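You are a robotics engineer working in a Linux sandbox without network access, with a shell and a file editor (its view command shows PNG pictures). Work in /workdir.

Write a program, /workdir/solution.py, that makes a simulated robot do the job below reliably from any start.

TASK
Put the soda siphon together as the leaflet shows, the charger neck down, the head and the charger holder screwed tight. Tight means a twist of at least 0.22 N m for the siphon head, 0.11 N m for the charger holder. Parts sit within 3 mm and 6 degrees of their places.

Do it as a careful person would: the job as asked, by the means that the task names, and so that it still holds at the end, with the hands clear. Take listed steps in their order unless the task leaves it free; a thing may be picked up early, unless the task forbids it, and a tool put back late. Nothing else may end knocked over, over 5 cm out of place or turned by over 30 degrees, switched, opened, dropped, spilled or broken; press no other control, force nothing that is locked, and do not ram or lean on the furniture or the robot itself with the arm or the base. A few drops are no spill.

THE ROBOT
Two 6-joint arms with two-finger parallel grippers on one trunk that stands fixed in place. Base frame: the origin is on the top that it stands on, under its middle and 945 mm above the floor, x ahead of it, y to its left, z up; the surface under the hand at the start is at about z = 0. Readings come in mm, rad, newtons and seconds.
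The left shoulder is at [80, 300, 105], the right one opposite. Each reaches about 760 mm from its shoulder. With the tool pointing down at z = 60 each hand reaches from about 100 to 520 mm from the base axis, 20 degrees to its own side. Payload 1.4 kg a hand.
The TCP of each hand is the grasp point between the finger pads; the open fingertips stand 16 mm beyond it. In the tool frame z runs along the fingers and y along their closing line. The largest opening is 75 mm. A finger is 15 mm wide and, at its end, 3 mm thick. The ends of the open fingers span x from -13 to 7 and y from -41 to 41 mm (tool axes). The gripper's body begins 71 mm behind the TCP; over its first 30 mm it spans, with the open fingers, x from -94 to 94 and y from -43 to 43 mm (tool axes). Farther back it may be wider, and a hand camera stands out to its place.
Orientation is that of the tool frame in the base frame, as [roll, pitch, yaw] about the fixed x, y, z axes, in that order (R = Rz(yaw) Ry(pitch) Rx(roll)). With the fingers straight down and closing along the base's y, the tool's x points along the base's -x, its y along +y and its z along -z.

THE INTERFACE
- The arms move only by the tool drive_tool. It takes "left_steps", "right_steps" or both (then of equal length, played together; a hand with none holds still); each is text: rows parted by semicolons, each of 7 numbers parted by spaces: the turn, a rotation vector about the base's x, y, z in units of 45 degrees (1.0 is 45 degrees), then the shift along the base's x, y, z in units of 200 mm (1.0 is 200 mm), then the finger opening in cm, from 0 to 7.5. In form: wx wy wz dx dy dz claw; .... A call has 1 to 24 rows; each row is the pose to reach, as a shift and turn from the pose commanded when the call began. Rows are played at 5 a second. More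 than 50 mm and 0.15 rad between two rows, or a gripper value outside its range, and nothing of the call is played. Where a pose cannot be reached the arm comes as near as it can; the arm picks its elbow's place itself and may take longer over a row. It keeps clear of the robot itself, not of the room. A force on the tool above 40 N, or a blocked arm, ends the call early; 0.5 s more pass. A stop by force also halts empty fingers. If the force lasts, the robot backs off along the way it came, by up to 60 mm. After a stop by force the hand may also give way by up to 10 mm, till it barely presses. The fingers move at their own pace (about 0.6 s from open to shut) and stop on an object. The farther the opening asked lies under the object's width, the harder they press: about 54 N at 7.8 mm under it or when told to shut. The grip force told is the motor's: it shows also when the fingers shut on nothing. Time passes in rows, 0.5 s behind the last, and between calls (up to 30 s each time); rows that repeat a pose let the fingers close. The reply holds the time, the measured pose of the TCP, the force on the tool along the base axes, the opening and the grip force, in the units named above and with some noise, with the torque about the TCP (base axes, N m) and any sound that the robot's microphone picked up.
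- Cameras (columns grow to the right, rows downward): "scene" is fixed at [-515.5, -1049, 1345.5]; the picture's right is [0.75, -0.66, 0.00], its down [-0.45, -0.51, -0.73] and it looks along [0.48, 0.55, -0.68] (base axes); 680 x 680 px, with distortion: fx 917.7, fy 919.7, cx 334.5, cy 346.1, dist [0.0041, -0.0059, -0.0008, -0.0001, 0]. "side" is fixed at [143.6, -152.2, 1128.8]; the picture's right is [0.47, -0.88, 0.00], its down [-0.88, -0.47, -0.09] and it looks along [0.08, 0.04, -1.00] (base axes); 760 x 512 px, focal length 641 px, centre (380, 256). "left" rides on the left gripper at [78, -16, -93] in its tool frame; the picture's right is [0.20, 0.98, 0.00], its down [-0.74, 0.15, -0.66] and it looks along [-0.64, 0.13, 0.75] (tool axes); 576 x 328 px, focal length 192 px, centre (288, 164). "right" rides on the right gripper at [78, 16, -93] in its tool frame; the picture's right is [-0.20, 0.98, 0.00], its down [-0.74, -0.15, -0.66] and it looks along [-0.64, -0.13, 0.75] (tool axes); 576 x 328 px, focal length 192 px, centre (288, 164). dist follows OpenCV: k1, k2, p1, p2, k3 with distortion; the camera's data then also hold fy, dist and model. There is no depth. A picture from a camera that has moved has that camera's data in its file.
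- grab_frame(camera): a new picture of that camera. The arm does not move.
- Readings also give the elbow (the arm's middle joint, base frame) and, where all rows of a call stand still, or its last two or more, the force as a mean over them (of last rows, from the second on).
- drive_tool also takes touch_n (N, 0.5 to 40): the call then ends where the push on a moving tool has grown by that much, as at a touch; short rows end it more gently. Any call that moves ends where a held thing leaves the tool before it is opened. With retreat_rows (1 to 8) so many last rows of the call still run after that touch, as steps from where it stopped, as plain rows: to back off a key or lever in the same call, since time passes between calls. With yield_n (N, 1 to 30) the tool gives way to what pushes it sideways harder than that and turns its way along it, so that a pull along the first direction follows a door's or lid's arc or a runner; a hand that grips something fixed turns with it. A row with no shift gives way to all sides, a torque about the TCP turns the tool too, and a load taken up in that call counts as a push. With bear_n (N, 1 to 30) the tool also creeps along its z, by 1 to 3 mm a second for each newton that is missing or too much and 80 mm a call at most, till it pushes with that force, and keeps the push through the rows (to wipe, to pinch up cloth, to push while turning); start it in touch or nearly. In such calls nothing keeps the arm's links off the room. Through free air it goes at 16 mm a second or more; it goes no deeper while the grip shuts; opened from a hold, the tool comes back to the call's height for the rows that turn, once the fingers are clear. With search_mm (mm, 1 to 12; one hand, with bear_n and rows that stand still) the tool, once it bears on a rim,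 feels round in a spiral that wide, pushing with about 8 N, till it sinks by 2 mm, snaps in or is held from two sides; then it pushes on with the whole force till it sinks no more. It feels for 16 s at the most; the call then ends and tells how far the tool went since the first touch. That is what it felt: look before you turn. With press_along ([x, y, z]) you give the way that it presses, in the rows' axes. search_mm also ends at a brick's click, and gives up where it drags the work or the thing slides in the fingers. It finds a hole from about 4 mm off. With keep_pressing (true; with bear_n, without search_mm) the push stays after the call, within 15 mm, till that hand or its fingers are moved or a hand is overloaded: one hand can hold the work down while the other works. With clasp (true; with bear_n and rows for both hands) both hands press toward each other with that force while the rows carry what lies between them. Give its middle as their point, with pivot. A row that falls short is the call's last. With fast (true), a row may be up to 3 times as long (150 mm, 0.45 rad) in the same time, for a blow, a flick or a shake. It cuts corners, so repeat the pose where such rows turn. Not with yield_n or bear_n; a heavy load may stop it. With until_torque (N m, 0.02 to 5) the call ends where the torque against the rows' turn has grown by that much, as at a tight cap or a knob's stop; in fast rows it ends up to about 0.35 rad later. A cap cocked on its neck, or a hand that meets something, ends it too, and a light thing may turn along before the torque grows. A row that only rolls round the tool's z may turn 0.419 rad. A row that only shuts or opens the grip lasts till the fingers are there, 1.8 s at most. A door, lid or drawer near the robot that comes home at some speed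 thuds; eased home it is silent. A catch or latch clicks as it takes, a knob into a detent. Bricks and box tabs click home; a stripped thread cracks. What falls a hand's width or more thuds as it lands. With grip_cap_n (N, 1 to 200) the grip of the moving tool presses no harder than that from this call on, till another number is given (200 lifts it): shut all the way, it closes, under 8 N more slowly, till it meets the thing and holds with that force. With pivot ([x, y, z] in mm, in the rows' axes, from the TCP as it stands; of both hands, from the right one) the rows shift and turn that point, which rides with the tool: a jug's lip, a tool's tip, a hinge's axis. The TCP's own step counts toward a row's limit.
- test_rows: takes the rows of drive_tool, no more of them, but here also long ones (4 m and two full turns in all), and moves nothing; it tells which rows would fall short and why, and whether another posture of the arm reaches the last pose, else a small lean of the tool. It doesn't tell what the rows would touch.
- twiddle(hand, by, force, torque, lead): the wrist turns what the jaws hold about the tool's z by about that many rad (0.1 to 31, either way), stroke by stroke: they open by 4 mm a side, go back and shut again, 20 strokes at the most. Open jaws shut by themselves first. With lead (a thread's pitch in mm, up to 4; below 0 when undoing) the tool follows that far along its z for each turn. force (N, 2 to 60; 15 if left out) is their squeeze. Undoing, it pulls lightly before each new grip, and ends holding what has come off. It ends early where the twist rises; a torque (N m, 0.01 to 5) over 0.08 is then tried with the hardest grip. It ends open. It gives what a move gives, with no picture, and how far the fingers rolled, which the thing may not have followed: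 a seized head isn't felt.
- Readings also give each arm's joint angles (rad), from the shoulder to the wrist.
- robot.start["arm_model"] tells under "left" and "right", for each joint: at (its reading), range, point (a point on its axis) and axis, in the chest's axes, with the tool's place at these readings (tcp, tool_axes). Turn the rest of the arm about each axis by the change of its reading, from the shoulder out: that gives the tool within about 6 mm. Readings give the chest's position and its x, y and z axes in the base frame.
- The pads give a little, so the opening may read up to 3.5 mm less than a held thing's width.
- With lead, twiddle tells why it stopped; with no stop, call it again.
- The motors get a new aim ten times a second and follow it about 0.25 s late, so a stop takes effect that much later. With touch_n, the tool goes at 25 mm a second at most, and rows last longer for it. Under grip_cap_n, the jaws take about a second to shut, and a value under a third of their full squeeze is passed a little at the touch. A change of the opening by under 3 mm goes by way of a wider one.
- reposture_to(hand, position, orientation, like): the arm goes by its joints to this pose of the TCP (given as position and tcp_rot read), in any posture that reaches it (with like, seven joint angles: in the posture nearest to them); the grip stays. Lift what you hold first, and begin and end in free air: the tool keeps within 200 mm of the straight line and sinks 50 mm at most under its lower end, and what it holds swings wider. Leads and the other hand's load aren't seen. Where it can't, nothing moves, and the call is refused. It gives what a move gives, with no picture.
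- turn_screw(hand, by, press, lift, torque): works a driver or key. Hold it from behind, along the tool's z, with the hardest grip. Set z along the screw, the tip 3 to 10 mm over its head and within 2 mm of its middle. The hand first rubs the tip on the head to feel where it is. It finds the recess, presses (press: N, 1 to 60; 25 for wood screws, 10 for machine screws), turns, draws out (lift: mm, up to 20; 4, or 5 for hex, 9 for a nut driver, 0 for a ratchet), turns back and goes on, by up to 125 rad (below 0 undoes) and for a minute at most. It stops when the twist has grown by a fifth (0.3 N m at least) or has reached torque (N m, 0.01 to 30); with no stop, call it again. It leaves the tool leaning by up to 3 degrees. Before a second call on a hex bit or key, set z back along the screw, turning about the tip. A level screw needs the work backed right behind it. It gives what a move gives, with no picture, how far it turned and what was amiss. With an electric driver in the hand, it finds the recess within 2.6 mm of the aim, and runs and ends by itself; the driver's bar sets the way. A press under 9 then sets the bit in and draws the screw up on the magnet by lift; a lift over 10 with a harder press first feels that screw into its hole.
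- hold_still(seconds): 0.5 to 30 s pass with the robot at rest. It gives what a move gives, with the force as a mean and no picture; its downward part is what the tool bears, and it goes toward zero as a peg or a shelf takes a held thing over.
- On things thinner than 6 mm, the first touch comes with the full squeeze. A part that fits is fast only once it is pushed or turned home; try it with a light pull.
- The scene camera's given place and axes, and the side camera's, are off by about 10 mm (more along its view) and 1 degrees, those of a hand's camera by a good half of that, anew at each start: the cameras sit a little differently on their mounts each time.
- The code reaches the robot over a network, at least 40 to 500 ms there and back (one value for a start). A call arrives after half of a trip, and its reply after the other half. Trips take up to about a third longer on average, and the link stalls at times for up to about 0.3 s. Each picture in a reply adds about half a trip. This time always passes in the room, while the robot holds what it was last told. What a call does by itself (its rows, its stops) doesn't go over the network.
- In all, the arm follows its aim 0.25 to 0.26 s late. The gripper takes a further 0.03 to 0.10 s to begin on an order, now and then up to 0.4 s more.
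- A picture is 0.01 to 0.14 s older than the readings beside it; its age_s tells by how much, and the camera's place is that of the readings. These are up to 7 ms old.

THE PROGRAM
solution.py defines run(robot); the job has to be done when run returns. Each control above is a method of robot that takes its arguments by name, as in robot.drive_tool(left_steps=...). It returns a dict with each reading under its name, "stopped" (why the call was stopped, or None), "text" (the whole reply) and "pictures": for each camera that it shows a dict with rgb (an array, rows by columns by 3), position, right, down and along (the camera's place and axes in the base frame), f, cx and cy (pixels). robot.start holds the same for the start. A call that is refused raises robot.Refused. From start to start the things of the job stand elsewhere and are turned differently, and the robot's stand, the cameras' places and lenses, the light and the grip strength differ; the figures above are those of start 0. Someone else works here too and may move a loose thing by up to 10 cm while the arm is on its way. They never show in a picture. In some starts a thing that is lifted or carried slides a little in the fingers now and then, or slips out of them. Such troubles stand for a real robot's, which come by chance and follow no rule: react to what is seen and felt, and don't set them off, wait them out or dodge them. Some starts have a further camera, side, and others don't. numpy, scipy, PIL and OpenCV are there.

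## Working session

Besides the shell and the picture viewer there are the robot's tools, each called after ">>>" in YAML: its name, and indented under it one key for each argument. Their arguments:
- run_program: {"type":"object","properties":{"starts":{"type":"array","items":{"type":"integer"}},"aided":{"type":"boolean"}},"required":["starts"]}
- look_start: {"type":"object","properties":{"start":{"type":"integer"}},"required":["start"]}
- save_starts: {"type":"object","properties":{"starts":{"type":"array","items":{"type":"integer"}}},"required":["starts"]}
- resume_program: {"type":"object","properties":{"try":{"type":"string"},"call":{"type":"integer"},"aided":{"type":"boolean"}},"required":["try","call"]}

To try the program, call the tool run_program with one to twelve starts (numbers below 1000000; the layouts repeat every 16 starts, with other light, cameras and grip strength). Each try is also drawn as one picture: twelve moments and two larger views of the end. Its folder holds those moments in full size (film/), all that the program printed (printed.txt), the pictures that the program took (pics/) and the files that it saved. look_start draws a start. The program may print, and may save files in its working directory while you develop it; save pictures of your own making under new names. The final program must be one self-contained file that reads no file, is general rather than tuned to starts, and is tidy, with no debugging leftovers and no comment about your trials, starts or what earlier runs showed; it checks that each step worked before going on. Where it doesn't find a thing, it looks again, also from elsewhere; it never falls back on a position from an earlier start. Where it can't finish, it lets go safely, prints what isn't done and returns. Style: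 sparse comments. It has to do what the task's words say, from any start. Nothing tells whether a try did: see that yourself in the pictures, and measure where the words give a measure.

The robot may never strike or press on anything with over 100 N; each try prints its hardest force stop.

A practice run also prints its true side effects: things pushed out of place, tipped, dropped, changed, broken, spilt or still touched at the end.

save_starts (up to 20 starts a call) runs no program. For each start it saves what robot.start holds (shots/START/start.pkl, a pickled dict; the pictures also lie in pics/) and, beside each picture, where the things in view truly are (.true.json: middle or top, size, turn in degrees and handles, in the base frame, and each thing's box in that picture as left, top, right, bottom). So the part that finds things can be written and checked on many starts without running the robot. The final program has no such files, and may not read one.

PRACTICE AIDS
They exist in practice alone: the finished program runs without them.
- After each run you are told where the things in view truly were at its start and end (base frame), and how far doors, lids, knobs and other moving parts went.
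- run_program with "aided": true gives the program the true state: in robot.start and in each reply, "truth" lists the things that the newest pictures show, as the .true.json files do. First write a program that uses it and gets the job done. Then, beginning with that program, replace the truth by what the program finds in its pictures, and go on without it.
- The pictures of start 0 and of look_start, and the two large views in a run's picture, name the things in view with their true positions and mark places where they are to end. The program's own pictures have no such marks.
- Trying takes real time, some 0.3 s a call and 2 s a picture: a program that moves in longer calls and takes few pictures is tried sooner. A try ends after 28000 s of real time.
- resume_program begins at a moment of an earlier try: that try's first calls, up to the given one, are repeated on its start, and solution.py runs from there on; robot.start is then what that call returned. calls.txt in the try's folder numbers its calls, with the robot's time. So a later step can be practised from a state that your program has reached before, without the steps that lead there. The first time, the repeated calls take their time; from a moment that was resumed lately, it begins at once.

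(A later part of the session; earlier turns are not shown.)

```bash
cd /workdir && cat src/e_search.py src/f_handle.py
```

```text
# ---------------------------------------------------------------- finding things

TOUR = np.array([[5, -15, 94, 82, 116, 87], [38, -7, 86, 79, 88, -6], [70, -1, 82, 80, 70, 59],
                 [77, -6, 87, 81, 96, -86], [84, -3, 100, 76, 139, -109], [30, -39, 120, 82, 120, -110]]) * DEG
COUNTER = grid(np.arange(0, 450, 15.0), np.arange(-400, 450, 15.0), [0.0])
FRINGES = np.array([(x, side * y, 0.0) for x, y in ((40, 140), (480, 170), (260, 500)) for side in (1, -1)])
HOLE_PITCH = 50
BLOCK_TOP = np.array([(1, 1, 2), (-1, 1, 2), (-1, -1, 2), (1, -1, 2)]) * BLOCK_HALF
BOARD = np.array([(-95.0, 210, 1), (-95, -210, 1), (53, -210, 267), (53, 210, 267)])


def on_counter(X):
    return (X[:, 0] > -70) & (X[:, 0] < 620) & (np.abs(X[:, 1]) < 650)


def unlike(rays, earlier):
    """How far lines of sight differ from those used earlier."""
    return 2 * np.minimum(norm(rays[:, None] - np.array(earlier)).min(1), 1) if earlier else 0


@dataclass
class Shot:
    arm: Arm
    readings: dict
    picture: dict
    sights: dict


class Finder(Rig):
    def rests(self, part, fallen):
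        """The poses that a part may rest in over the origin: foot, axis and the heights that show."""
        sunk = {self.riser: 6, self.charger: 36}.get(part)
        rests = [(sunk * UP, UP, (2 * BLOCK_HALF[2] + 1 - sunk, 999)) if sunk else (0 * UP, UP, WHOLE)]
        if fallen:
            azimuths = np.linspace(0, 2 * np.pi, int(min(part.shape.height / 2.4, 60)), endpoint=False)
            rests += [(*part.shape.lying(a), WHOLE) for a in azimuths]
            if part in (self.sleeve, self.head):
                rests.append((part.shape.height * UP, -UP, WHOLE))
            if part is self.charger:
                rests += [(rests[0][0], unit(UP + 0.35 * ahead), rests[0][2]) for ahead in level(np.arange(8) * np.pi / 4)]
        return rests

    def shoot(self, arm, parts, fallen, within=on_counter):
        shot = Shot(arm, self.readings, self.picture(arm), {})
        view = self.hand_view(arm, shot.picture)
        bare = view.visible(COUNTER, COUNTER)[0]
        if len(bare) > 100 or len(bare) and arm.white is None:
            arm.white = view.white = np.median(view.read(view.rgb, view.pixels(bare)), 0)
        for part in parts:
            sights = [] if view.white is None else scan(view, part, self.rests(part, fallen), within)
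            shot.sights[part] = [s for s in sights if not fallen or min(stand.gap(s.pivot) for stand in self.stands) > 4]
        return shot

    def tour(self, parts, fallen):
        """Let both hands look over the whole counter."""
        shots = []
        for arm in self.arms:
            for q in TOUR[self.gaps(arm, TOUR).min(-1) > 15]:
                self.travel(arm, q)
                shots.append(self.shoot(arm, parts, fallen))
            self.park(arm)
        return shots

    def replay(self, shots):
        now = self.readings
        for i, shot in enumerate(shots):
            self.note(shot.readings)
            yield i, shot.arm, self.hand_view(shot.arm, shot.picture)
        self.note(now)

    def agree(self, shots, part):
        """Put a part where its sightings agree best; returns the numbers of the shots that bear that out."""
        found = [(i, s) for i, shot in enumerate(shots) for s in shot.sights[part] if s.merit > 0.3]
        if not found:
            return []
        number, merit, reach, foot, axis = map(np.array, zip(*((i, s.merit, s.reach, *s.rest[:2]) for i, s in found)))
        middle = foot + axis * np.mean(part.coloured)
        apart = norm(middle[:, None] - middle) / (0.13 * np.hypot(reach[:, None], reach))
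        weight = np.exp(-apart ** 2 - (norm(axis[:, None] - axis) / 0.4) ** 2) * (merit - 0.3)
        support = np.array([(weight * (number == i)).max(1) for i in range(len(shots))]).T
        best = support.sum(1).argmax()
        if support[best].sum() < 0.3:
            return []
        weight = weight[best] / reach ** 2
        part.p, part.axis, part.shown = found[weight.argmax()][1].rest
        part.p = part.p + across(weight @ middle / weight.sum() - part.at(np.mean(part.coloured)), UP)
        self.rest(part, 20)
        return np.flatnonzero(support[best] > 0.03)

    def rest(self, part, doubt):
        """A part has come to rest on the counter or in the block, within `doubt` of where it is believed to be."""
        lying, lever = abs(part.axis[2]) < 0.5, part is self.head
        lean = 8 if lying and lever else 4 if part.shown != WHOLE else 1.5 if lying or part is self.sleeve else 0.3
        shift = np.array([doubt, doubt, 3 if lying and lever else 0.5])
        self.belief.reset(part, shift, np.array([lean, lean, 10]) * DEG, np.mean(part.coloured) * lying)

    def find(self, shots, parts):
        """Find parts in shots, and measure them anew in the shots that show them; returns those still missing."""
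        showing = {part: self.agree(shots, part) for part in parts}
        seen = set()
        for i, arm, view in self.replay(shots):
            seen |= {part for part in parts if i in showing[part] and self.see(arm, view, part)}
        for part in parts:
            part.lost = part not in seen
            if part.lost:
                part.p = None
        return [part for part in parts if part.lost]

    def fit_frame(self, shots, corners, places, steps):
        """The place (x, y, turn) of a rectangle: the best of those given, then of others round it."""
        for slack in (3, 1):
            score = sum(frame_score(view, corners, places, slack) for _, _, view in self.replay(shots))
            best = places[score.argmax()]
            places = best + grid(*(span(1.5 * step, step / 4) for step in steps))
        return best

    def find_block(self, shots, part):
        x, y, offset, yaw = grid([-5, 0, 5], [-5, 0, 5], [0, HOLE_PITCH], span(np.pi, 4 * DEG)).T
        places = np.c_[part.p[:2] + np.c_[x, y] + offset[:, None] * level(yaw)[:, :2], yaw]
        x, y, yaw = self.fit_frame(shots, BLOCK_TOP, places, (4, 4, 3 * DEG))
        self.block.p, self.block.R = np.array([x, y, BLOCK_HALF[2]]), turn(yaw * UP)
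        self.belief.tie(self.block, part)

    def find_leaflet(self, shots):
        places = grid(np.arange(380, 700, 16.0), span(500, 16), span(28 * DEG, 4 * DEG))
        x, y, yaw = self.fit_frame(shots, BOARD, places, (16, 16, 4 * DEG))
        self.leaflet.R = turn(yaw * UP) @ basis(unit(BOARD[3] - BOARD[0]), [0, -1, 0])
        self.leaflet.p = np.array([x, y, 0]) + turn(yaw * UP) @ BOARD.mean(0) + 37 * self.leaflet.R[:, 2]
        self.belief.tie(self.leaflet, self.bottle)

    def survey(self):
        for arm in self.arms:
            if arm.name in self.robot.start['pictures']:
                self.hand_view(arm, self.robot.start['pictures'][arm.name])
            self.rise(arm)
        for arm in self.arms:
            self.travel(arm, TOUR[0], FULL_OPEN)
        shots = self.tour(self.parts, False)
        self.find(shots, self.parts)
        self.find_leaflet(shots)
        if not (self.riser.lost and self.charger.lost):
            self.find_block(shots, self.charger if self.riser.lost else self.riser)

    def peer(self, part, shots, spot):
        """Add shots of a spot on the counter, pausing after each hand's."""
        spot, rays = across(spot, UP), []
        for arm in sorted(self.arms, key=lambda a: -a.side * spot[1]):
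            before = len(shots)
            for _ in range(2):
                with suppress(Trouble):
                    q = self.viewpoint(arm, spot + 20 * UP, [290, 340], [38, 50, 62, 74],
                                       lambda ray: unlike(ray, rays) - ray[:, 2])
                    self.travel(arm, q, FULL_OPEN)
                    shots.append(self.shoot(arm, [part], True, lambda X: on_counter(X) & (norm(X - spot) < 280)))
                    rays.append(arm.gaze(spot))
            if len(shots) > before:
                self.park(arm)
                yield

    def search(self, part, shots):
        """Add shots, pausing now and then: of a part's last place, the whole counter and its fringes."""
        followed = []

        def follow_up():
            clues = [s for shot in shots for s in shot.sights[part]
                     if s.merit > 0.4 and all(norm(s.pivot - spot) > 50 for spot in followed)]
            if clues:
                followed.append(max(clues, key=lambda s: s.merit).pivot)
                yield from self.peer(part, shots, followed[-1])

        if part.p is not None and part is not self.bottle:
            yield from self.peer(part, shots, part.at(part.shape.height / 2))
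            yield from follow_up()
        shots += self.tour([part], True)
        yield
        yield from follow_up()
        for spot in FRINGES if part is not self.bottle else ():
            yield from self.peer(part, shots, spot)
            yield from follow_up()

    def locate(self, part):
        shots = []
        if all(self.find(shots, [part]) for _ in self.search(part, shots)):
            raise Trouble(f'the {part.name} is nowhere to be seen')
        if part.shown != WHOLE and (self.block.p is None or self.block.gap(part.at(8)) > -8):
            self.find_block(shots, part)
# ---------------------------------------------------------------- picking up and putting down

SPINS = np.arange(48) * 7.5 * DEG
GOOD, POOR = 0.6, 0.2
MIDDLE = np.array([280.0, 0, 0])
PAD = beads(beads((-50, 0, -45), (-9, 0, 12), 20), beads((10, 0, -45), (10, 0, 16), 20), 20).reshape(-1, 3)

Stance = namedtuple('Stance', 'merit R')
Move = namedtuple('Move', 'merit arm grip')


@dataclass(eq=False)
class Grip:
    """A part's pose in tool axes, its width there, the grip's force, and how much less good it is than others.

    A `low` grip is for a lying part. Only a `final` one leaves room to put the part on the bottle."""
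    p: np.ndarray
    axis: np.ndarray
    width: float
    force: float
    cost: float = 0
    low: bool = False
    final: bool = True

    @classmethod
    def on(cls, shape, force, z, tilt, short=0, **rest):
        """At height z, the fingers `tilt` degrees off the part's axis and `short` of it."""
        axis = -np.array([np.sin(tilt * DEG), 0, np.cos(tilt * DEG)])
        width = 2 * shape.radius_at(min(z, shape.height - 3))
        return cls(short * unit(across(UP, axis)) - z * axis, axis, width, force, **rest)

    @property
    def opening(self):
        return min(self.width + (16 if self.low else 28), FULL_OPEN)

    @property
    def z(self):
        return -self.p @ self.axis


def grips(shape, force, *places):
    return [Grip.on(shape, force, *place, cost=0.04 * i) for i, place in enumerate(places)]


def low_grips(shape, force, final, *others):
    """Grips at these heights of a lying part, but for those in which the pads would meet a wider piece of it."""
    (foot, axis), found = shape.lying(0.0), []
    for z in (final, *others):
        for tilt in (90, -90, 76, -76, 104, -104, 62, -62, 118, -118):
            down = turn([0, np.sign(tilt) * np.arcsin(axis[2]), 0]) @ unit(across(UP, Grip.on(shape, force, z, tilt).axis))
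            short = max((FINGER @ down).max() + 1.5 - foot[2] - z * axis[2], 2)
            grip = Grip.on(shape, force, z, tilt, short, cost=0.1 + abs(abs(tilt) - 90) / 300, low=True,
                           final=z >= final and abs(tilt) <= 90)
            X = PAD + [0, grip.width / 2 + 1, 0] - grip.p
            if (norm(across(X, grip.axis)) > shape.radius_at(X @ grip.axis)).all():
                found.append(grip)
    return found


GRIPS = {
    'bottle': grips(BOTTLE, 200, (183, 50, 5), (184, 35, 3), (180, 65, 5), (116, 90, 4), (124, 90, 4), (122, -90, 4)),
    'measuring sleeve': grips(SLEEVE, 15, (56, 35, 1), (56, 50, 2), (60, 42, 2), (55, 65, 4), (54, 78, 4), (54, 90, 4)),
    'riser tube': grips(RISER, 20, (165, 55, 1), (165, 65, 4), (165, 78, 6), (164, 90, 6)),
    'siphon head': grips(HEAD, 40, (67, 42, 4), (65.5, 55, 4.5), (68, 25, 2), (62, 75, 4), (59, 90, 2)),
    'charger': grips(CHARGER, 15, (53, 35), (52, 50), (50, 70, 7), (50, 90, 7)),
    'charger holder': grips(HOLDER, 30, (50, 55), (51, 40), (54, 25), (48, 70, 3), (45, 90, 3))}
LOW_GRIPS = {
    'bottle': low_grips(BOTTLE, 200, 120),
    'measuring sleeve': low_grips(SLEEVE, 15, 55, 28, 10),
    'riser tube': low_grips(RISER, 20, 165, 135, 100, 65),
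    'siphon head': low_grips(HEAD, 40, 59, 63),
    'charger': low_grips(CHARGER, 15, 50, 26),
    'charger holder': low_grips(HOLDER, 30, 45, 28, 12)}


def onto(held, p, axis, R):
    """The tool pose nearest to the axes R that has what it holds at (p, axis)."""
    R = turn(swing(R @ held.axis, axis)) @ R
    return p - R @ held.p, R


def way_out(R):
    return unit(UP / 2 - R[..., 2])


def tip_height(p, R, opening):
    return p[..., 2] + (R[..., 2, :] @ np.vstack(finger_corners(opening)).T).min(-1)


def top_merit(stances):
    return max(stance.merit for stance in stances.values())


def best_move(takes, puts):
    """The arm and grip that suit both ends of a move best."""
    moves = [Move(min(take.merit, puts[key].merit) + 0.05 * (take.merit + puts[key].merit) - key[1].cost, *key)
             for key, take in takes.items() if key in puts and min(take.merit, puts[key].merit) > 0]
    return max(moves, key=lambda move: move.merit, default=Move(-1, None, None))


class Handler(Finder):
    def __init__(self, robot):
        super().__init__(robot)
        self.setbacks = Counter()

    def stance(self, arm, grip, p, axis, lifts, touching):
        """The best tool axes for having a part at (p, axis), coming from behind and rising by `lifts`."""
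        sideways = np.cross(UP, axis) if abs(axis[2]) < 0.9 else [0, 1, 0]
        R = turn(SPINS[:, None] * axis) @ basis(axis, sideways) @ basis(grip.axis, [0, 1, 0]).T
        tcp = p - R @ grip.p
        q, room = arm.solve(np.array([tcp + d * way_out(R) for d in (0, 30, 65)] + [tcp + h * UP for h in lifts]), R)
        room = room.min(0)
        ok = np.flatnonzero((room > 0.02) & (tip_height(tcp, R, grip.opening) > 0.5))
        if not len(ok):
            return Stance(-1, None)
        gap, room = self.gaps(arm, q[:, ok], grip.opening, touching=touching).min((0, 2)), room[ok]
        merit = np.minimum(np.minimum((gap + 2) / 17, room / 0.15), 1)
        stretch = max(norm(p[:2] - ARM_BASE[:2] * [1, arm.side]) - 450, 0)
        merit *= 1 + 0.005 * np.minimum(gap, 40) + 0.4 * np.minimum(room, 0.4) - 0.04 * np.abs(q[0, ok, 5]) - stretch / 900
        return Stance(merit.max(), R[ok[merit.argmax()]])

    def stances(self, keys, p, axis, lifts, touching):
        return {(arm, grip): self.stance(arm, grip, p, axis, lifts, touching) for arm, grip in keys}

    def ways_to_hold(self, part):
        capped = part is self.bottle and part.shape.height > 205
        choice = GRIPS[part.name] + (LOW_GRIPS[part.name] if part.axis[2] < 0.5 else [])
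        return [(arm, grip) for arm in self.arms for grip in choice if not (capped and grip.z > 150)]

    def on_bottle(self, part):
        if part is self.bottle or part.p is None or self.bottle.p is None:
            return False
        return norm(across(part.at(0) - self.bottle.p, UP)) < 25 and part.at(part.shape.height)[2] > 150

    def lift(self, part):
        """How far a part has to rise to be free."""
        if self.on_bottle(part):
            return max(self.bottle.hull.height + 20 - part.at(0)[2], 1)
        return 40 + 0.7 * max(part.shown[0], 0)

    def takes(self, part, gone=()):
        touching = [part, *gone, self.bottle] if self.on_bottle(part) else [part, *gone]
        takes = self.stances(self.ways_to_hold(part), *part.pose(), [self.lift(part)], touching)
        return {key: Stance(merit * 0.6 ** self.setbacks[key], R) for key, (merit, R) in takes.items()}

    def approach(self, arm, part, grip, R):
        """Bring the open fingers round a part, looking on the way."""
        p, R = onto(grip, *part.pose(), R)
        self.travel(arm, arm.reaching(p + 65 * way_out(R), R), grip.opening)
        self.unsettle(part, 4, 3 * DEG)
        for stage, back in enumerate((22, 0, 0, 0, 0, 0)):
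            if not self.look(arm, part) and not self.look(arm, part):
                part.lost = True
                raise Trouble(f'the {part.name} is not where it was')
            p, R = onto(grip, *part.pose(), R)
            if stage > 1 and norm((p - arm.pose()[0]) * [1, 1, 0.8]) < stage:
                return
            arm.grip, arm.way_out = grip, R.T @ way_out(R) * 50
            self.settle(arm, p + back * way_out(R), R, within=1.5 if back else 0.7)
            self.unsettle(part, 0.7, 0.5 * DEG)
        raise Trouble(f'the {arm.name} hand does not get round the {part.name}')

    def touch_down(self, arm):
        """Sink until the fingertips meet the counter, and learn their height from that."""
        (p, R), free = arm.pose(), np.clip(arm.force[2], 0, 3)
        for depth in (2, 4, 6, 8, 10):
            self.glide(arm, p - depth * UP, R, keep=1)
            if arm.force[2] > free + 2.5:
                miss = -tip_height(*arm.pose(), arm.width)
                self.belief.update(self.belief.twist(arm, p)[2:3], np.array([miss]), 2 * np.eye(1), 4)
                break
        self.ease(arm)

    def shut(self, arm, part):
        for _ in range(2):
            self.jaws(arm, 0, grip_cap_n=arm.grip.force)
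            if abs(arm.width - arm.grip.width + 1.5) < 3:
                return
        part.lost = True
        raise Trouble(f'the {arm.name} hand has not got the {part.name}')

    def pick(self, arm, part, grip, R):
        try:
            self.approach(arm, part, grip, R)
            if tip_height(*arm.pose(), arm.width) < 6 and part is not self.head:
                self.touch_down(arm)
            self.shut(arm, part)
        except Trouble:
            self.setbacks[arm, grip] += 1
            raise
        lift = self.lift(part)
        self.attach(arm, part)
        self.look(arm, part)
        p, R = arm.pose()
        self.glide(arm, p + lift * UP, R, step=10)
        if arm.pose()[0][2] < p[2] + lift - 6:
            self.glide(arm, p + lift * UP, R, step=10, keep=0.2)
        part.shown = WHOLE
        self.unsettle(part, 1, 2 * DEG)
        self.look(arm, part)

    def held(self, arm):
        return replace(arm.grip, p=arm.part.p, axis=arm.part.axis)

    def let_go(self, arm):
        part = self.detach(arm)
        self.withdraw(arm)
        return part

    def put_down(self, arm, p, axis):
        part = arm.part
        merit, R = self.stance(arm, self.held(arm), p + 8 * UP, axis, [27], [part])
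        if merit <= 0:
            raise Trouble(f'the {part.name} cannot be put down there')
        self.travel(arm, arm.reaching(*onto(part, p + 35 * UP, axis, R)))
        for height in (12, -3 * axis[2]):
            self.unsettle(part, 1.5, 2 * DEG)
            self.look(arm, part)
            self.settle(arm, *onto(part, p + height * UP, axis, arm.pose()[1]), within=1)
        self.let_go(arm)
        part.p, part.axis = np.r_[part.p[:2], p[2]], axis
        self.rest(part, 4)
        part.lost = not self.look(arm, part)
        if part.lost:
            raise Trouble(f'the {part.name} did not stay where it was put')

    def free_rests(self, part, spots):
        """Poses on the counter, clear of all else, that a part may be put down in, with what speaks against each."""
        rests = [(0 * UP, UP, 0)] if part not in (self.riser, self.charger) else []
        if part is not self.bottle:
            rests += [(*part.shape.lying(a), 0.3 if part is self.head else 0.05) for a in np.arange(8) * np.pi / 4]
        for spot in spots:
            for foot, axis, cost in rests:
                with suppose(part, p=spot + foot, axis=axis):
                    balls = part.balls()
                if min((solid.gap(balls[:, :3], hull=True) - balls[:, 3]).min() for solid in self.solids(part)) > 20:
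                    yield spot + foot, axis, cost

    def detour(self, part, takes, puts):
        """A move to a place on the counter from which the part is better to take: merit, move and pose."""
        spots = grid(np.arange(170, 400, 45.0), span(180, 45), [0])
        spots = spots[np.argsort(norm(spots - MIDDLE) + 0.3 * norm(spots - part.at(0)))]
        first_keys, second_keys = ([key for key in ends if ends[key].merit > 0] for ends in (takes, puts))
        best = -1, None, None
        for tried, (p, axis, cost) in enumerate(self.free_rests(part, spots) if second_keys else ()):
            first = best_move(takes, self.stances(first_keys, p, axis, [35], [part]))
            if first.merit - cost > best[0]:
                second = best_move(self.stances(second_keys, p, axis, [40], [part]), puts)
                merit = min(first.merit, max(second.merit, 0.3)) - cost
                best = max(best, (merit, first, (p, axis)), key=lambda b: b[0])
            if best[0] > 1 - 0.005 * tried:
                break
        return best

    def shoves(self, part):
        """Ways to push a part into the open with the shut fingertips: merit, arm, tool axes, start and end."""
        balls, middle = part.balls(), part.at(part.shape.height / 2)
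        X, radii = balls[:, :3] - middle, balls[:, 3]
        azimuth, tilt = grid(span(np.pi, 20 * DEG), np.array([0, 20, 40, 55]) * DEG).T
        R = slanted(level(azimuth), tilt)
        p = across(middle, UP) + UP * ((0.75 * part.shape.height if part.axis[2] < -0.9 else 4) - tip_height(0 * UP, R, 0))[:, None]
        p -= across(16 * R[..., 2], UP)
        for ahead in level(np.arange(16) * np.pi / 8):
            back = (radii - X @ ahead)[np.abs(X @ np.cross(UP, ahead)) < radii + 8].max()
            slid = middle + X + np.linspace(0, back + 45, 5)[:, None, None] * ahead
            clear = np.array([(solid.gap(slid, hull=True) - radii).min(-1) for solid in self.solids(part)])
            if (clear < np.minimum(clear[:, :1], 8) - 3).any():
                continue
            gain = min(clear[:, -1].min(), 90) / 60 - max(norm(slid[-1].mean(0) - MIDDLE) - 130, 0) / 60
            start, end = p - (back + 12) * ahead, p + 45 * ahead
            for arm in self.arms:
                q, room = arm.solve(np.array([start + 70 * UP, start + 30 * UP, start, (start + end) / 2, end, end + 70 * UP]), R)
                ok = np.flatnonzero(room.min(0) > 0.04)
                gap = np.minimum(self.gaps(arm, q[:3, ok], 0).min((0, 2)), self.gaps(arm, q[3:, ok], 0, touching=[part]).min((0, 2)))
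                merit = np.minimum(gap, 14) / 10 + 2 * np.minimum(room.min(0)[ok], 0.2) - 0.3 * tilt[ok] + gain
                yield from ((m, arm, R[i], start[i], end[i]) for m, i in zip(merit[gap > 2], ok[gap > 2]))

    def shove(self, part):
        """Push a part that is hard to get hold of out into the open; one that stands upside down falls over."""
        best = max(self.shoves(part), key=lambda shove: shove[0] + self.random.uniform(0, 0.2), default=None)
        if best is None:
            return False
        _, arm, R, start, end = best
        self.travel(arm, arm.reaching(start + 70 * UP, R), 0)
        part.lost = True
        try:
            self.settle(arm, start + 25 * UP, R, within=1.5)
            self.settle(arm, start, R, within=1.5)
            self.glide(arm, end, R, step=5)
            part.p = part.p + across(end - start, UP) / 2
        finally:
            self.nudge(arm, 70 * UP, step=18)
        self.park(arm)
        self.locate(part)
        return True

    def fetch(self, part, puts):
        """Pick a part up so that it can go to the stances `puts`; if need be, push it free or put it down elsewhere first."""
        for _ in range(3):
            loose = part is not self.bottle and part.shown == WHOLE and not self.on_bottle(part)
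            if not loose or top_merit(self.takes(part)) > POOR or not self.shove(part):
                break
        for detours in range(3):
            takes = self.takes(part)
            move = best_move(takes, puts)
            merit, first, pose = self.detour(part, takes, puts) if move.merit < GOOD and detours < 2 else (-1, None, None)
            if first is None or move.merit > max(merit - 0.4, 0):
                break
            self.pick(first.arm, part, first.grip, takes[first.arm, first.grip].R)
            self.put_down(first.arm, *pose)
            self.park(first.arm)
        if move.arm is None:
            raise Trouble(f'neither hand can take the {part.name} to its place')
        self.pick(move.arm, part, move.grip, takes[move.arm, move.grip].R)
        return move.arm

    def set_aside(self, arm):
        part, held = arm.part, self.held(arm)
        if self.on_bottle(part):
            self.nudge(arm, self.lift(part) * UP, step=10)
        spots = grid(np.arange(130, 430, 40.0), span(400, 40), [0])
        spots = spots[np.argsort(norm(spots - part.at(0)) + self.random.uniform(0, 150, len(spots)))]
        for tried, (p, axis, _) in enumerate(self.free_rests(part, spots)):
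            if self.stance(arm, held, p + 8 * UP, axis, [27], [part]).merit > max(1.1 - 0.005 * tried, 0.1):
                return self.put_down(arm, p, axis)
        raise Trouble(f'there is no place to put the {part.name} down')

    def empty_hands(self):
        """Put down on the counter what a hand still holds, and park both."""
        for arm in self.arms:
            if arm.part:
                with suppress(Trouble):
                    self.park(self.other(arm))
                self.set_aside(arm)
        self.park(*self.arms)
```

```bash
cd /workdir && cat src/g_job.py; cat wrap.py x8.py ld.py snap.py mk.sh lg.sh
```

```text
# ---------------------------------------------------------------- the siphon

@dataclass
class Thread:
    """Pitch, the twist aimed at, and where and how far off upright (degrees) the fingers turn the cap."""
    pitch: float
    twist: float
    z: float
    tilts: tuple
    force: float


@dataclass
class Fit:
    """Heights of a part's lower end over the bottle's foot: at the mouth, on the way in, put in, and when home."""
    mouth: float
    stages: tuple
    rest: float
    home: float
    thread: Thread = None


FITS = {
    'measuring sleeve': Fit(180, (170, 143), 130.3, 130.3),
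    'riser tube': Fit(189.3, (179, 140, 90, 42), 29, 29),
    'siphon head': Fit(199, (186, 179, 172), 178, 172, Thread(2.0, 0.44, 63, (45, 55, 65), 40)),
    'charger': Fit(235.5, (225,), 217.5, 217.5),
    'charger holder': Fit(282, (270, 242, 234, 227), 230.8, 226.3, Thread(1.5, 0.36, 48, (50, 60, 70), 30))}
STEADYING = grips(BOTTLE, 40, (114, 90, 4), (122, 90, 4), (124, 95, 4))
LONGEST_STROKE, WIND_UP, FIRM_TWIST = 125 * DEG, 0.03 / DEG, 0.22

Arc = namedtuple('Arc', 'merit tilt start end')
Station = namedtuple('Station', 'merit arm grip R')


def stacked(heights):
    """Outline and hull of the bottle with these parts on it. The charger leans loosely, so it is in the hull only."""
    shape = hull = BOTTLE
    for part, z in heights.items():
        shape, hull = shape if part.shape is CHARGER else shape.topped(part.shape, z), hull.topped(part.hull, z)
    return dict(shape=shape, hull=hull)


class Job(Handler):
    def __init__(self, robot):
        super().__init__(robot)
        self.fitted, self.to_do = {}, list(self.parts[1:])

    def stack(self, part, z):
        if z is None:
            self.fitted.pop(part, None)
        else:
            self.fitted[part], part.p, part.lost = z, None, False
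        vars(self.bottle).update(stacked(self.fitted))

    # Where to work

    def seatings(self, part, keys=None, gone=()):
        fit = FITS[part.name]
        depth = fit.mouth - fit.stages[-1]
        keys = keys or [(arm, grip) for arm, grip in self.ways_to_hold(part) if grip.final]
        touching = [self.bottle, part, *gone] + [self.charger] * (part is self.holder)
        return self.stances(keys, self.bottle.at(fit.stages[-1]), self.bottle.axis, [depth / 2, depth + 25], touching)

    def arc(self, arm, part, gone=()):
        """The best slant and the azimuths between which a hand can turn a cap."""
        fit, best = FITS[part.name], Arc(-1, 0, 0, 0)
        p, opening = self.bottle.at(fit.home + fit.thread.z + 3), Grip.on(part.shape, 0, fit.thread.z, 0).opening
        azimuths = span(np.pi, 4 * DEG) + bearing(p - ARM_BASE * [1, arm.side, 1])
        for tilt in np.array(fit.thread.tilts) * DEG:
            R = slanted(level(azimuths), tilt)
            q, room = arm.solve(np.array([p + 0 * way_out(R), p + 55 * way_out(R)]), R)
            ok = (room[0] > 0.08) & (room[1] > 0.02)
            ok[ok] = self.gaps(arm, q[:, ok], opening, touching=[self.bottle, part, *gone]).min((0, 2)) > 15
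            for a, b in np.flatnonzero(np.diff(np.r_[0, ok, 0])).reshape(-1, 2):
                middle, swept = (azimuths[a] + azimuths[b - 1]) / 2, min(azimuths[b - 1] - azimuths[a], LONGEST_STROKE)
                merit = (swept - 30 * DEG) / (75 * DEG) - 0.2 * abs(tilt - 55 * DEG)
                best = max(best, Arc(merit, tilt, middle + swept / 2, middle - swept / 2))
        return best

    def station(self, part, gone=()):
        """The best way for one hand to steady the bottle while the other turns a cap."""
        best = Station(-1, None, None, None)
        for arm in self.arms:
            for grip in STEADYING:
                merit, R = self.stance(arm, grip, self.bottle.p, UP, [], [self.bottle, part, *gone])
                if merit - grip.cost > max(best.merit, 0):
                    with arm.supposed_at(arm.reaching(*onto(grip, self.bottle.p, UP, R))):
                        merit = min(merit - grip.cost, self.arc(self.other(arm), part, gone).merit)
                    best = max(best, Station(merit, arm, grip, R), key=lambda station: station.merit)
        return best

    def transfer_merit(self, part, gone):
        """How well the bottle's place suits bringing a part onto it."""
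        puts = self.seatings(part, gone=gone)
        if part.lost or top_merit(puts) <= 0:
            return top_merit(puts)
        takes = self.takes(part, gone)
        merit = max(best_move(takes, puts).merit, GOOD + 0.05 if part.shown == WHOLE else 0.3)
        with suppose(self.bottle, p=None):
            in_the_way = top_merit(takes) < GOOD and top_merit(self.takes(part, gone)) > max(top_merit(takes), 0) + 0.1
        return min(merit, top_merit(puts), top_merit(takes) if in_the_way else merit)

    def workability(self, foot, enough):
        """How well the steps still to do would go with the bottle there."""
        merit, heights = 2, dict(self.fitted)
        for i, part in enumerate(self.to_do):
            gone = self.to_do[:i]
            with suppose(self.bottle, p=foot, axis=UP, **stacked(heights)):
                if FITS[part.name].thread:
                    merit = min(merit, self.station(part, gone).merit)
                if part not in self.fitted and merit > enough:
                    merit = min(merit, self.transfer_merit(part, gone))
            if merit <= enough:
                break
            heights[part] = FITS[part.name].home
        return merit

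    def place_bottle(self):
        """Stand the bottle where both hands can work on it, unless they can where it is; tells whether it was moved."""
        bottle = self.bottle
        best = (self.workability(bottle.p, 0) if bottle.axis[2] > 0.9 else -1) + 0.15, None, None
        if best[0] > (0.35 if self.fitted else GOOD + 0.15):
            return False
        takes = self.takes(bottle)
        keys = [key for key in takes if takes[key].merit > 0]
        spots = grid(np.arange(210, 420, 25.0), span(175, 25), [0])
        spots = spots[np.argsort(norm(spots - [335, 0, 0]) + 0.35 * norm(spots - bottle.p))]
        for tried, (foot, _, _) in enumerate(self.free_rests(bottle, spots)):
            puts = self.stances(keys, foot, UP, [35], [bottle])
            merit = max(best_move(takes, puts).merit, GOOD - 0.1)
            if merit > best[0]:
                best = max(best, (min(merit, self.workability(foot, best[0])), foot), key=lambda b: b[0])
            if best[0] > 1 - 0.008 * tried:
                break
        if best[1] is not None:
            arm = self.fetch(bottle, self.stances(self.ways_to_hold(bottle), best[1], UP, [35], [bottle]))
            self.put_down(arm, best[1], UP)
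            self.park(arm)
        return best[1] is not None

    # Putting a part in

    def over(self, arm, height):
        """The tool pose that has the held part on the bottle's axis; the holder first seeks the charger's top."""
        p = self.bottle.at(height)
        if arm.part is self.holder:
            p = p + across(self.charger.at(CHARGER.height) - p, UP) * np.clip((height - 250) / 40, 0, 0.6)
        return onto(arm.part, p, self.bottle.axis, arm.pose()[1])

    def height(self, part):
        return (part.at(0) - self.bottle.p) @ self.bottle.axis

    def expect(self, part, z):
        part.p, part.axis, part.shown = self.bottle.at(z), self.bottle.axis, WHOLE
        if part is self.charger:
            self.belief.reset(part, 3, 6 * DEG, 10)
        else:
            self.belief.reset(part, np.array([2, 2, 5]), 2 * DEG, part.shape.height)

    def watch(self, arm):
        """Both hands look at the held part and at what it goes onto; returns what neither sees."""
        part, bottle = arm.part, self.bottle
        self.unsettle(part, 0.3, 0.3 * DEG)
        self.unsettle(bottle, 0.3, 0)
        things = [bottle, part] + [self.charger] * bool(part is self.holder and self.height(part) > 275)
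        seen = self.look(arm, part, bottle) + self.look(self.other(arm), *things)
        return [thing for thing in things if thing not in seen]

    def post(self, arm, earlier):
        """Send the free hand to look across the direction in which the held part's place is least sure."""
        part, fit, helper = arm.part, FITS[arm.part.name], self.other(arm)
        unsure = np.r_[np.linalg.eigh(self.belief.spread(part, self.bottle, part.at(0))[:2, :2])[1][:, 1], 0]
        p, R = self.over(arm, fit.stages[-1])
        swept = np.vstack([arm.q, arm.reaching(np.array([p, (p + arm.pose()[0]) / 2, p + 50 * way_out(R)]), R)])
        X, (foot, axis) = self.bottle.at(fit.mouth + 5), part.pose()
        with arm.supposed_at(swept), suppose(part, arm=None, p=foot, axis=axis):
            q = self.viewpoint(helper, X, [190, 220, 260], [5, 15, 30],
                               lambda ray: ray[:, 2] - 4 * (ray @ unsure) ** 2 + unlike(ray, earlier), self.bottle)
        self.travel(helper, q, FULL_OPEN)
        earlier.append(helper.gaze(X))

    def centre(self, arm):
        """Line the held part up just over the mouth; tells how far off it may still be."""
        part, height = arm.part, FITS[arm.part.name].mouth + 5
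        for _ in range(4):
            self.settle(arm, *self.over(arm, height), about=part.at(0))
            self.watch(arm)
            p, R = self.over(arm, height)
            if norm(across(p + R @ part.p - part.at(0), UP)) < 0.7 and norm(part.pose()[1] - self.bottle.axis) < 1.5 * DEG:
                break
        return np.sqrt(np.linalg.eigvalsh(self.belief.spread(part, self.bottle, part.at(0))[:2, :2])[1])

    def lower(self, arm):
        """Lower the held part stage by stage; tells whether it went in."""
        part, fit = arm.part, FITS[arm.part.name]
        for height in fit.stages:
            for _ in range(2):
                self.glide(arm, *self.over(arm, height), step=8, about=part.at(0))
                self.watch(arm)
                if self.height(part) < max(height + 4, fit.rest + 3):
                    break
            else:
                return False
        return True

    def insert(self, arm):
        part, fit, rays = arm.part, FITS[arm.part.name], []
        held = self.held(arm)
        merit, R = self.seatings(part, [(arm, held)])[arm, held]
        if merit <= 0:
            self.setbacks[arm, arm.grip] += 1
            raise Trouble(f'the {part.name} has turned in the hand')
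        self.travel(arm, arm.reaching(*onto(part, self.bottle.at(fit.mouth + 25), self.bottle.axis, R)))
        if part is self.holder:
            self.expect(self.charger, self.fitted[self.charger])
        self.unsettle(part, 2, 3 * DEG)
        self.look(arm, part, self.bottle)
        blind = 0
        for attempt in range(6):
            self.post(arm, rays)
            if unseen := self.watch(arm):
                blind += 1
                if blind == 3:
                    self.bottle.lost = self.bottle in unseen
                    raise Trouble(f'the {unseen[0].name} is not seen where it should be')
            elif (self.centre(arm) < 1.2 or attempt) and self.lower(arm):
                self.let_go(arm)
                return
            if self.height(part) < fit.mouth + 2:
                self.nudge(arm, (fit.mouth + 6 - self.height(part)) * UP, step=10)
        raise Trouble(f'the {part.name} does not go in')

    def seated(self, part, z, posted=None, votes=1):
        """Whether views agree that a part sits on the bottle at height z. If it sits amiss, its pose is kept."""
        self.stack(part, None)
        X, rays, sightings = self.bottle.at((z + part.shape.height + 130) / 2), [], []
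        while abs(votes) < 2 and len(rays) < 6:
            self.expect(part, z)
            arm = posted or self.arms[len(rays) % 2]
            if posted:
                self.look(self.other(arm), self.bottle, part)
            else:
                self.park(self.other(arm))
                self.travel(arm, self.viewpoint(arm, X, [200, 230, 260], [15, 25, 35],
                                                lambda ray: 2 * ray[:, 2] + unlike(ray, rays), part, self.bottle), FULL_OPEN)
            posted = None
            rays.append(arm.gaze(X))
            seen = self.look(arm, self.bottle, part)
            off, lean = self.height(part) - z, norm(part.axis - self.bottle.axis)
            aside = norm(across(part.at(max(FITS[part.name].stages[0] - z, 0)) - self.bottle.p, self.bottle.axis))
            good = len(seen) == 2 and abs(off) < 3 and aside < 5.5 and lean < (20 if part is self.charger else 5) * DEG
            votes += 1 if good else -1
            if part in seen and off > -3:
                sightings.append(part.pose())
        if votes > 0:
            self.stack(part, z)
        else:
            part.lost = len(sightings) < max(2, len(rays) - 1)
            part.p, part.axis = np.mean(sightings or [part.pose()], 0)
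        return votes > 0

    def check_top(self):
        """Make sure that the last part put in loosely is still there; if not, it has to be put in again."""
        for part, z in list(self.fitted.items())[-1:]:
            if not FITS[part.name].thread and not self.seated(part, z):
                self.to_do.insert(0, part)
                raise Trouble(f'the {part.name} has come off')

    def fit(self, part, again):
        rest = FITS[part.name].rest
        if again and (part.p is None or self.on_bottle(part)) and self.seated(part, rest, votes=0):
            return
        self.park(*self.arms)
        if part.lost:
            self.locate(part)
        if (self.place_bottle() or again) and not self.on_bottle(part):
            self.check_top()
            self.park(*self.arms)
        arm = self.fetch(part, self.seatings(part))
        self.insert(arm)
        if not self.seated(part, rest, self.other(arm)):
            raise Trouble(f'the {part.name} does not sit right')

    # Screwing a cap on

    def ring(self, arm, part, arc, azimuths, press=0):
        p = self.bottle.at(self.fitted[part] + FITS[part.name].thread.z)
        return arm.reaching(p - np.multiply.outer(press, UP), slanted(level(np.array(azimuths)), arc.tilt))

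    def stroke(self, arm, part, arc, angle, force):
        """Shut the jaws on the cap at the arc's start and turn it."""
        t = np.linspace(0, 1, int(angle / (7 * DEG)) + 2)
        q = self.ring(arm, part, arc, arc.start - angle * t, t * angle / (60 * DEG))
        self.play(arm, np.vstack([q[:1], q[:1], q]), openings=[arm.grip.opening] + [0] * (len(q) + 1), grip_cap_n=force)
        if arm.width < arm.grip.width - 5:
            raise Trouble(f'the fingers have slipped off the {part.name}')

    def swing_back(self, arm, part, arc, angle):
        """Open the jaws, go back by the angle turned, and look again."""
        fit = FITS[part.name]
        self.stack(part, max(self.fitted[part] - angle / (2 * np.pi) * fit.thread.pitch, fit.home))
        q = self.ring(arm, part, arc, np.linspace(arc.start - angle, arc.start, int(angle / (16 * DEG)) + 2))
< truncated 21 characters >ack([arm.aim, q[1:], q[-1:]])
        self.play(arm, path, openings=[arm.grip.opening] * len(path), fast=True)
        self.belief.loosen(self.bottle, np.array([0.7, 0.7, 0]), 0.2 * DEG, 115)
        self.look(arm, self.bottle)

    def snug(self, arm, part, arc):
        """Turn on in small steps, with the hardest grip, until both arms feel the twist."""
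        aim, steady, swept, strain = FITS[part.name].thread.twist, self.other(arm), 0, 0
        while swept < 7 * np.pi:
            self.stroke(arm, part, arc, 0, 200)
            angle, step = 0, 8 * DEG
            while angle + step <= arc.start - arc.end:
                self.play(arm, self.ring(arm, part, arc, arc.start - angle - step * np.array([0.5, 1, 1, 1]), 1), keep=1)
                angle, twist = angle + step, (arm.torque[2] - steady.torque[2]) / 2
                strain += step * max(twist - FIRM_TWIST, 0)
                if twist > aim or strain > 2.5 * DEG:
                    return
                step = np.clip((aim - twist) / WIND_UP, 3 * DEG, (10 if swept + angle < np.pi / 2 else 16) * DEG)
            swept += angle
            self.swing_back(arm, part, arc, angle)
        raise Trouble(f'the {part.name} does not get tight')

    def tighten(self, part):
        fit = FITS[part.name]
        self.charger.p = None if self.charger in self.fitted else self.charger.p
        self.park(*self.arms)
        self.place_bottle()
        merit, steady, grip, R = self.station(part)
        if merit <= 0:
            raise Trouble(f'the hands find no room to screw the {part.name} on')
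        self.approach(steady, self.bottle, grip, R)
        self.shut(steady, self.bottle)
        self.belief.loosen(self.bottle, np.array([1.5, 1.5, 0]), 0.3 * DEG, 115)
        self.look(steady, self.bottle)
        arm = self.other(steady)
        arc = self.arc(arm, part)
        if arc.merit <= 0:
            raise Trouble(f'the {arm.name} hand has no room to turn the {part.name}')
        grip = Grip.on(self.bottle.shape, fit.thread.force, self.fitted[part] + fit.thread.z, arc.tilt / DEG)
        self.approach(arm, self.bottle, grip, slanted(level(arc.start), arc.tilt))
        while (free := (self.fitted[part] - fit.home) / fit.thread.pitch * 2 * np.pi - 20 * DEG) > 5 * DEG:
            angle = free / np.ceil(free / (arc.start - arc.end))
            self.stroke(arm, part, arc, angle, grip.force)
            self.swing_back(arm, part, arc, angle)
        self.snug(arm, part, arc)
        self.withdraw(arm)
        self.withdraw(steady)
        self.belief.loosen(self.bottle, np.array([3, 3, 0]), 0.3 * DEG)
        if not self.seated(part, fit.home):
            if not part.lost and self.height(part) < fit.rest + 3:
                self.stack(part, np.clip(self.height(part) - 1, fit.home, fit.rest))
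            raise Trouble(f'the {part.name} is not screwed home')

    # The whole job

    def mount(self, part, again):
        if self.leaflet.p is None:
            self.survey()
        self.empty_hands()
        if self.bottle.lost:
            self.locate(self.bottle)
        if part not in self.fitted:
            self.fit(part, again)
        if FITS[part.name].thread:
            self.tighten(part)

    def clear_away(self):
        for _ in range(3):
            with suppress(Trouble):
                return self.empty_hands()
        for arm in self.arms:
            with suppress(Trouble):
                if arm.part:
                    self.let_go(arm)
                self.park(arm)

    def assemble(self):
        troubles = {part: Counter() for part in self.to_do}
        while self.to_do:
            part, met = self.to_do[0], troubles[self.to_do[0]]
            if met.total() >= 16 or max(met.values(), default=0) >= 6:
                print(f'Not done: {", ".join(part.name for part in self.to_do)}.')
                break
            try:
                self.mount(part, bool(met))
                print(f'The {self.to_do.pop(0).name} is in place.')
            except Trouble as trouble:
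                met[str(trouble)] += 1
                print(f'Working on the {part.name}: {trouble}.')
        self.clear_away()


def run(robot):
    Job(robot).assemble()
# ---- development wrapper
import pickle,time,traceback,os,copy
np.set_printoptions(precision=1,suppress=True,linewidth=200)
NM={'siphon bottle':'bottle','measuring sleeve':'sleeve','riser tube':'riser','gas charger':'charger','siphon head':'head','charger holder':'holder'}
KEY={'bottle':'bottle','measuring sleeve':'sleeve','riser tube':'riser','charger':'charger','siphon head':'head','charger holder':'holder'}
class Dev:
    def __init__(s,robot):
        s.r=robot; s.start=robot.start; s.Refused=robot.Refused; s.T={}; s.n=0; s.f=open('dev.txt','w',buffering=1); s.lf=open('calls.pkl','wb'); s.w=None; s.t0=time.time(); s.t=0; s.truth(robot.start); os.makedirs('ov',exist_ok=True); s.keep('start',{},robot.start); s.hook=None
    def keep(s,name,kw,rep): pickle.dump((name,kw,rep),s.lf); s.lf.flush()
    def truth(s,rep):
        s.fresh=set()
        for t in rep.get('truth',[]): s.T[NM.get(t['name'],t['name'])]=t; s.fresh.add(NM.get(t['name'],t['name']))
    def say(s,*a): print(f'[{s.n} {time.time()-s.t0:.0f}s]',*a,file=s.f)
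    def __getattr__(s,name):
        def call(**kw):
            rep=getattr(s.r,name)(**kw); s.n+=1; s.truth(rep); s.keep(name,kw,rep)
            if name!='grab_frame':
                h='left' if 'left_steps' in kw else 'right'; rows=kw.get(h+'_steps','').split(';'); s.t=rep.get('time_s',0)
                last=np.array(rows[-1].split(),float) if rows[0] else np.zeros(7)
                snd=[l for l in rep['text'].split('\n') if not l.startswith(('left_','right_','time_s','chest','truth','left joints allow','right joints allow','stopped'))]
                s.say(name[:5],h[0],len(rows),'d',last[3:6]*200,'w%.0f'%(45*norm(last[:3])),{k:v for k,v in kw.items() if 'steps' not in k} or '','P',np.array(rep[h+'_position']),'F',np.array(rep[h+'_force']),'Tz',rep[h+'_ft_torque'][2],rep[('left' if h=='right' else 'right')+'_ft_torque'][2],'g',rep[h+'_gripper_width'],rep[h+'_gripper_force'],'STOP '+rep['stopped'] if rep['stopped'] else '','SND '+' '.join(snd)[:200] if ''.join(snd).strip() else '')
            return rep
        return call
def brief(x):
    if isinstance(x,(Arm,Part)): return x.name.split()[-1]
    if isinstance(x,Grip): return f'{x.z:.0f}/{np.arctan2(-x.axis[0],-x.axis[2])/DEG:.0f}'
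    if isinstance(x,np.ndarray): return f'az{bearing(-x[:,0])/DEG:.0f}' if x.shape==(3,3) else str(x) if x.size<7 else '..'
    if isinstance(x,(tuple,list)): return '('+','.join(brief(y) for y in x[:7])+')'
    if isinstance(x,(float,np.floating)): return f'{x:.2f}'
    return '..' if isinstance(x,(dict,Shot)) else str(x)
def spy(w,dev):
    dev.w=w; w.dev=dev; hv=w.hand_view; see=w.see; sight=w.sight; picture=w.picture; ids={}
    def pic(arm): p=picture(arm); p['id']=dev.n; return p
    def hand_view(arm,pic):
        v=hv(arm,pic); v.im=(255*(pic['rgb'][:,:,::-1]/255.)**.7).astype(np.uint8).copy(); v.id=pic.get('id',0); v.txt=arm.name[0]+str(v.id)
        if not os.path.exists(f'ov/{v.id:04d}.jpg'): dump(v)
        return v
    def dump(v):
        im=v.im[::-1,::-1].copy(); cv2.putText(im,v.txt,(4,14),0,.45,(0,255,255),1); cv2.imwrite(f'ov/{v.id:04d}.jpg',im,[cv2.IMWRITE_JPEG_QUALITY,95])
    def sight2(arm,view,part,*a,**k):
        s=sight(arm,view,part,*a,**k); dev.s=s; return s
    def see2(arm,view,part,*a,**k):
        ok=see(arm,view,part,*a,**k); s=dev.s; key=KEY[part.name]
        X,_=view.visible(*view.edge_points(part.shape,s.p,s.axis,part.shown))
        for u in np.round(view.pixels(X)).astype(int) if len(X) else []: view.im[u[1],u[0]]=(0,255,0) if ok else (0,0,255)
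        view.txt+=f' {key[:3]} {s.quality:.2f}'; dump(view); t=dev.T.get(key) if key in dev.fresh and view.id==dev.n else None
        dev.say('   see',arm.name[0],key,bool(ok),f'q{s.quality:.2f} n{s.count}','sh',s.shift,'rot',rotvec(s.R)/DEG,'est',part.at(90 if part is w.bottle else part.shape.height/2),part.pose()[1][:2]/DEG,*(['true',t['centre'],t['tilt']] if t else []))
        return ok
    w.hand_view,w.see,w.sight,w.picture=hand_view,see2,sight2,pic
    def trace(name,pre=True):
        f=getattr(w,name)
        def g(*a,**k):
            if pre: dev.say('>>',name,*[brief(x) for x in a],f't={dev.t:.0f}')
            if dev.hook: dev.hook(name,*a)
            try: r=f(*a,**k)
            except Trouble as e:
                if not hasattr(e,'said'): dev.say('TROUBLE',name,e); e.said=1
                raise
            if r is not None: dev.say('<<',name,brief(r))
            return r
        setattr(w,name,g)
    for n in 'survey mount locate approach pick put_down insert post lower seated tighten snug let_go clear_away shove'.split(): trace(n)
    for n in 'centre detour find travel withdraw'.split(): trace(n,False)
    route=w.route
    def route2(arm,goal):
        try: return route(arm,goal)
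        except Trouble:
            pickle.dump(dict(arm=arm.name,goal=goal,arms=[dict(read=a.read,error=a.error,width=a.width,part=a.part and a.part.name,grip=a.grip and vars(a.grip)) for a in w.arms],parts=[dict(p=p.p,axis=p.axis,shown=p.shown,lost=p.lost) for p in w.parts],boxes=[dict(p=b.p,R=b.R) for b in w.boxes],fitted={p.name:z for p,z in w.fitted.items()}),open(f'route{dev.n}.pkl','wb')); raise
    w.route=route2
    watch=w.watch
    def watch2(arm):
        r=watch(arm); part=arm.part; b=w.bottle; h=w.height(part); z=max(FITS[part.name].mouth-h,0) if not FITS[part.name].thread else 0
        dev.say('OFFSET',across(part.at(z)-b.p,b.axis)[:2],'h %.1f'%h,(part.pose()[1]-b.axis)[:2]/DEG); return r
    w.watch=watch2
    seated=w.seated; stack=w.stack
    def stack2(part,z):
        if z is not None and part.p is not None: dev.say('SEAT',part.name,'dz %.1f'%(w.height(part)-z),'top off',across(part.at(part.shape.height)-w.bottle.p,w.bottle.axis)[:2],'lean',(part.axis-w.bottle.axis)[:2]/DEG)
        stack(part,z)
    w.stack=stack2
HOOK=None
def run(robot):
    dev=Dev(robot)
    try:
        w=Job(dev); spy(w,dev)
        if HOOK: HOOK(w,dev)
        w.assemble()
    except Exception: dev.say(traceback.format_exc()); print(traceback.format_exc()[-900:])
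    dev.say('END',f't={dev.t:.0f} cpu={time.process_time():.0f}')
def HOOK(w,dev):
    rng=np.random.default_rng(int(abs(dev.start['left_position'][0]*1000+dev.start['right_position'][1]*37))); drive=w.drive; st={'armed':False}; done=set()
    def hook(name,*a):
        if name=='insert' and a[0].part not in done: done.add(a[0].part); st['armed']=rng.random()<(.6 if a[0].part is w.head else .4)
    dev.hook=hook
    def drive2(arm,commands,openings,**o):
        if st['armed'] and arm.part:
            st['armed']=False; n=len(commands); k=int(rng.integers(1,max(n-1,2))); part=arm.part; commands=commands[:k+2]; op=np.array(openings[:k+2],float); op[k:]=arm.grip.width+8
            with arm.supposed_at(commands[min(k,len(commands)-1)]-arm.lead+arm.bias): st[part]=part.at(part.shape.height/2); low=min(part.at(0)[2],part.at(part.shape.height)[2])
            dev.say('DROP',part.name,'row',k,n,'at',st[part],'low %.0f'%low); arm.opening=op[-1]
            try: drive(arm,commands,op); arm.opening=0; drive(arm,commands[-1:].repeat(2,0),[0,0])
            finally:
                if arm.part: w.lose(arm)
            raise Trouble('dropped')
        return drive(arm,commands,openings,**o)
    w.drive=drive2; locate=w.locate
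    def locate2(part):
        try: locate(part)
        except Trouble: t=dev.T.get(KEY[part.name],{}); dev.say('MISSING',part.name,t.get('centre'),t.get('tilt')); raise
        t=dev.T[KEY[part.name]]; m=part.at(part.shape.height/2); dev.say('FOUND',part.name,m,part.axis,'true',t['centre'],t['tilt'],'scatter %.0f'%norm((m-st.get(part,m))[:2]),'bottle %.0f'%norm((m-w.bottle.p)[:2]))
    w.locate=locate2
    fetch=w.fetch; forced=set()
    def fetch2(part,puts):
        if part is not w.bottle and part.axis[2]<.5 and part not in forced:
            forced.add(part)
            if rng.random()<.7: dev.say('FORCED',part.name,'takes %.2f'%top_merit(w.takes(part))); w.shove(part)
        return fetch(part,puts)
    w.fetch=fetch2
from mc import *
def calls(run):
    f=open(f'/workdir/runs/{run}/calls.pkl','rb'); C=[]
    try:
        while 1: C.append(pickle.load(f))
    except EOFError: return C
def restore(run,N):
    d=pickle.load(open(f'/workdir/runs/{run}/state{N}.pkl','rb')); w=world(2); by={p.name:p for p in w.parts}
    for p,v in zip(w.parts,d['parts']): vars(p).update(v)
    for p,v in zip(w.boxes,d['boxes']): vars(p).update(v)
    w.fitted={by[n]:z for n,z in d['fitted'].items()}; vars(w.bottle).update(stacked(w.fitted)); w.to_do=[p for p in w.to_do if p not in w.fitted]
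    for a,v in zip(w.arms,d['arms']):
        vars(a).update(v); a.part=by.get(a.part); a.grip=a.grip and Grip(**a.grip)
        if a.part: a.part.arm=a
    w.belief.P=d['P']; w.readings=d['readings']; return w
def reshoot(w,C,a,b,part):
    shots=[]
    for i in range(a+1,b+1):
        name,kw,rep=C[i]
        if name!='grab_frame': w.note(rep); continue
        arm=getattr(w,kw['camera']); w.picture=lambda arm: rep['pictures'][arm.name]; shots.append(w.shoot(arm,[part],True))
        print(i,[('%.2f'%s.merit,s.rest[0],s.rest[1]) for s in shots[-1].sights[part] if s.merit>.3])
        if not w.find(shots,[part]): print('  FOUND',part.at(part.shape.height/2),part.axis)
    return shots
# snap.py SOLUTION RUN N : replay a run with the program it was made with; save the world before call N+1
import sys,pickle,os
sol,run_,N=sys.argv[1:4]; src=open(sol).read(); D=f'/workdir/runs/{run_}'; os.makedirs(D+'/rp',exist_ok=True); f=open(D+'/calls.pkl','rb'); os.chdir(D+'/rp'); exec(src)
def state(w): return dict(arms=[{k:(v.name if isinstance(v,Part) else vars(v) if isinstance(v,Grip) else v) for k,v in vars(a).items()} for a in w.arms],parts=[dict(p=p.p,axis=p.axis,shown=p.shown,lost=p.lost) for p in w.parts],boxes=[dict(p=b.p,R=b.R) for b in w.boxes],fitted={p.name:z for p,z in w.fitted.items()},P=w.belief.P,readings=w.readings)
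class Rob:
    class Refused(Exception): pass
    def __init__(s): s.start=pickle.load(f)[2]; s.n=0
    def __getattr__(s,name):
        def call(**kw):
            if s.n>=int(N): pickle.dump(state(W[0]),open(f'{D}/state{N}.pkl','wb')); print('saved'); os._exit(0)
            n,k,rep=pickle.load(f); s.n+=1
            assert n==name and set(k)==set(kw),(s.n,n,name)
            return rep
        return call
W=[]; init=Job.__init__
def init2(s,r): init(s,r); W.append(s)
Job.__init__=init2
Dev.keep=lambda *a:None
run(Rob())
#!/bin/bash
cd /workdir; cat src/[a-z]_*.py wrap.py "$@" > solution.py
#!/bin/bash
# lg.sh RUN from to [grep]
awk -v a=$2 -v b=$3 '{n=substr($1,2)+0; if ($1 !~ /^\[/ || (n>=a && n<=b)) print}' /workdir/runs/$1*/dev.txt | grep -E "${4:-.}" | sed -E 's/ +/ /g; s/\[ /[/g; s/ \]/]/g; s/\.0([],])/\1/g; s/ [0-9]+s\]/]/' | cut -c1-${W:-190}
```

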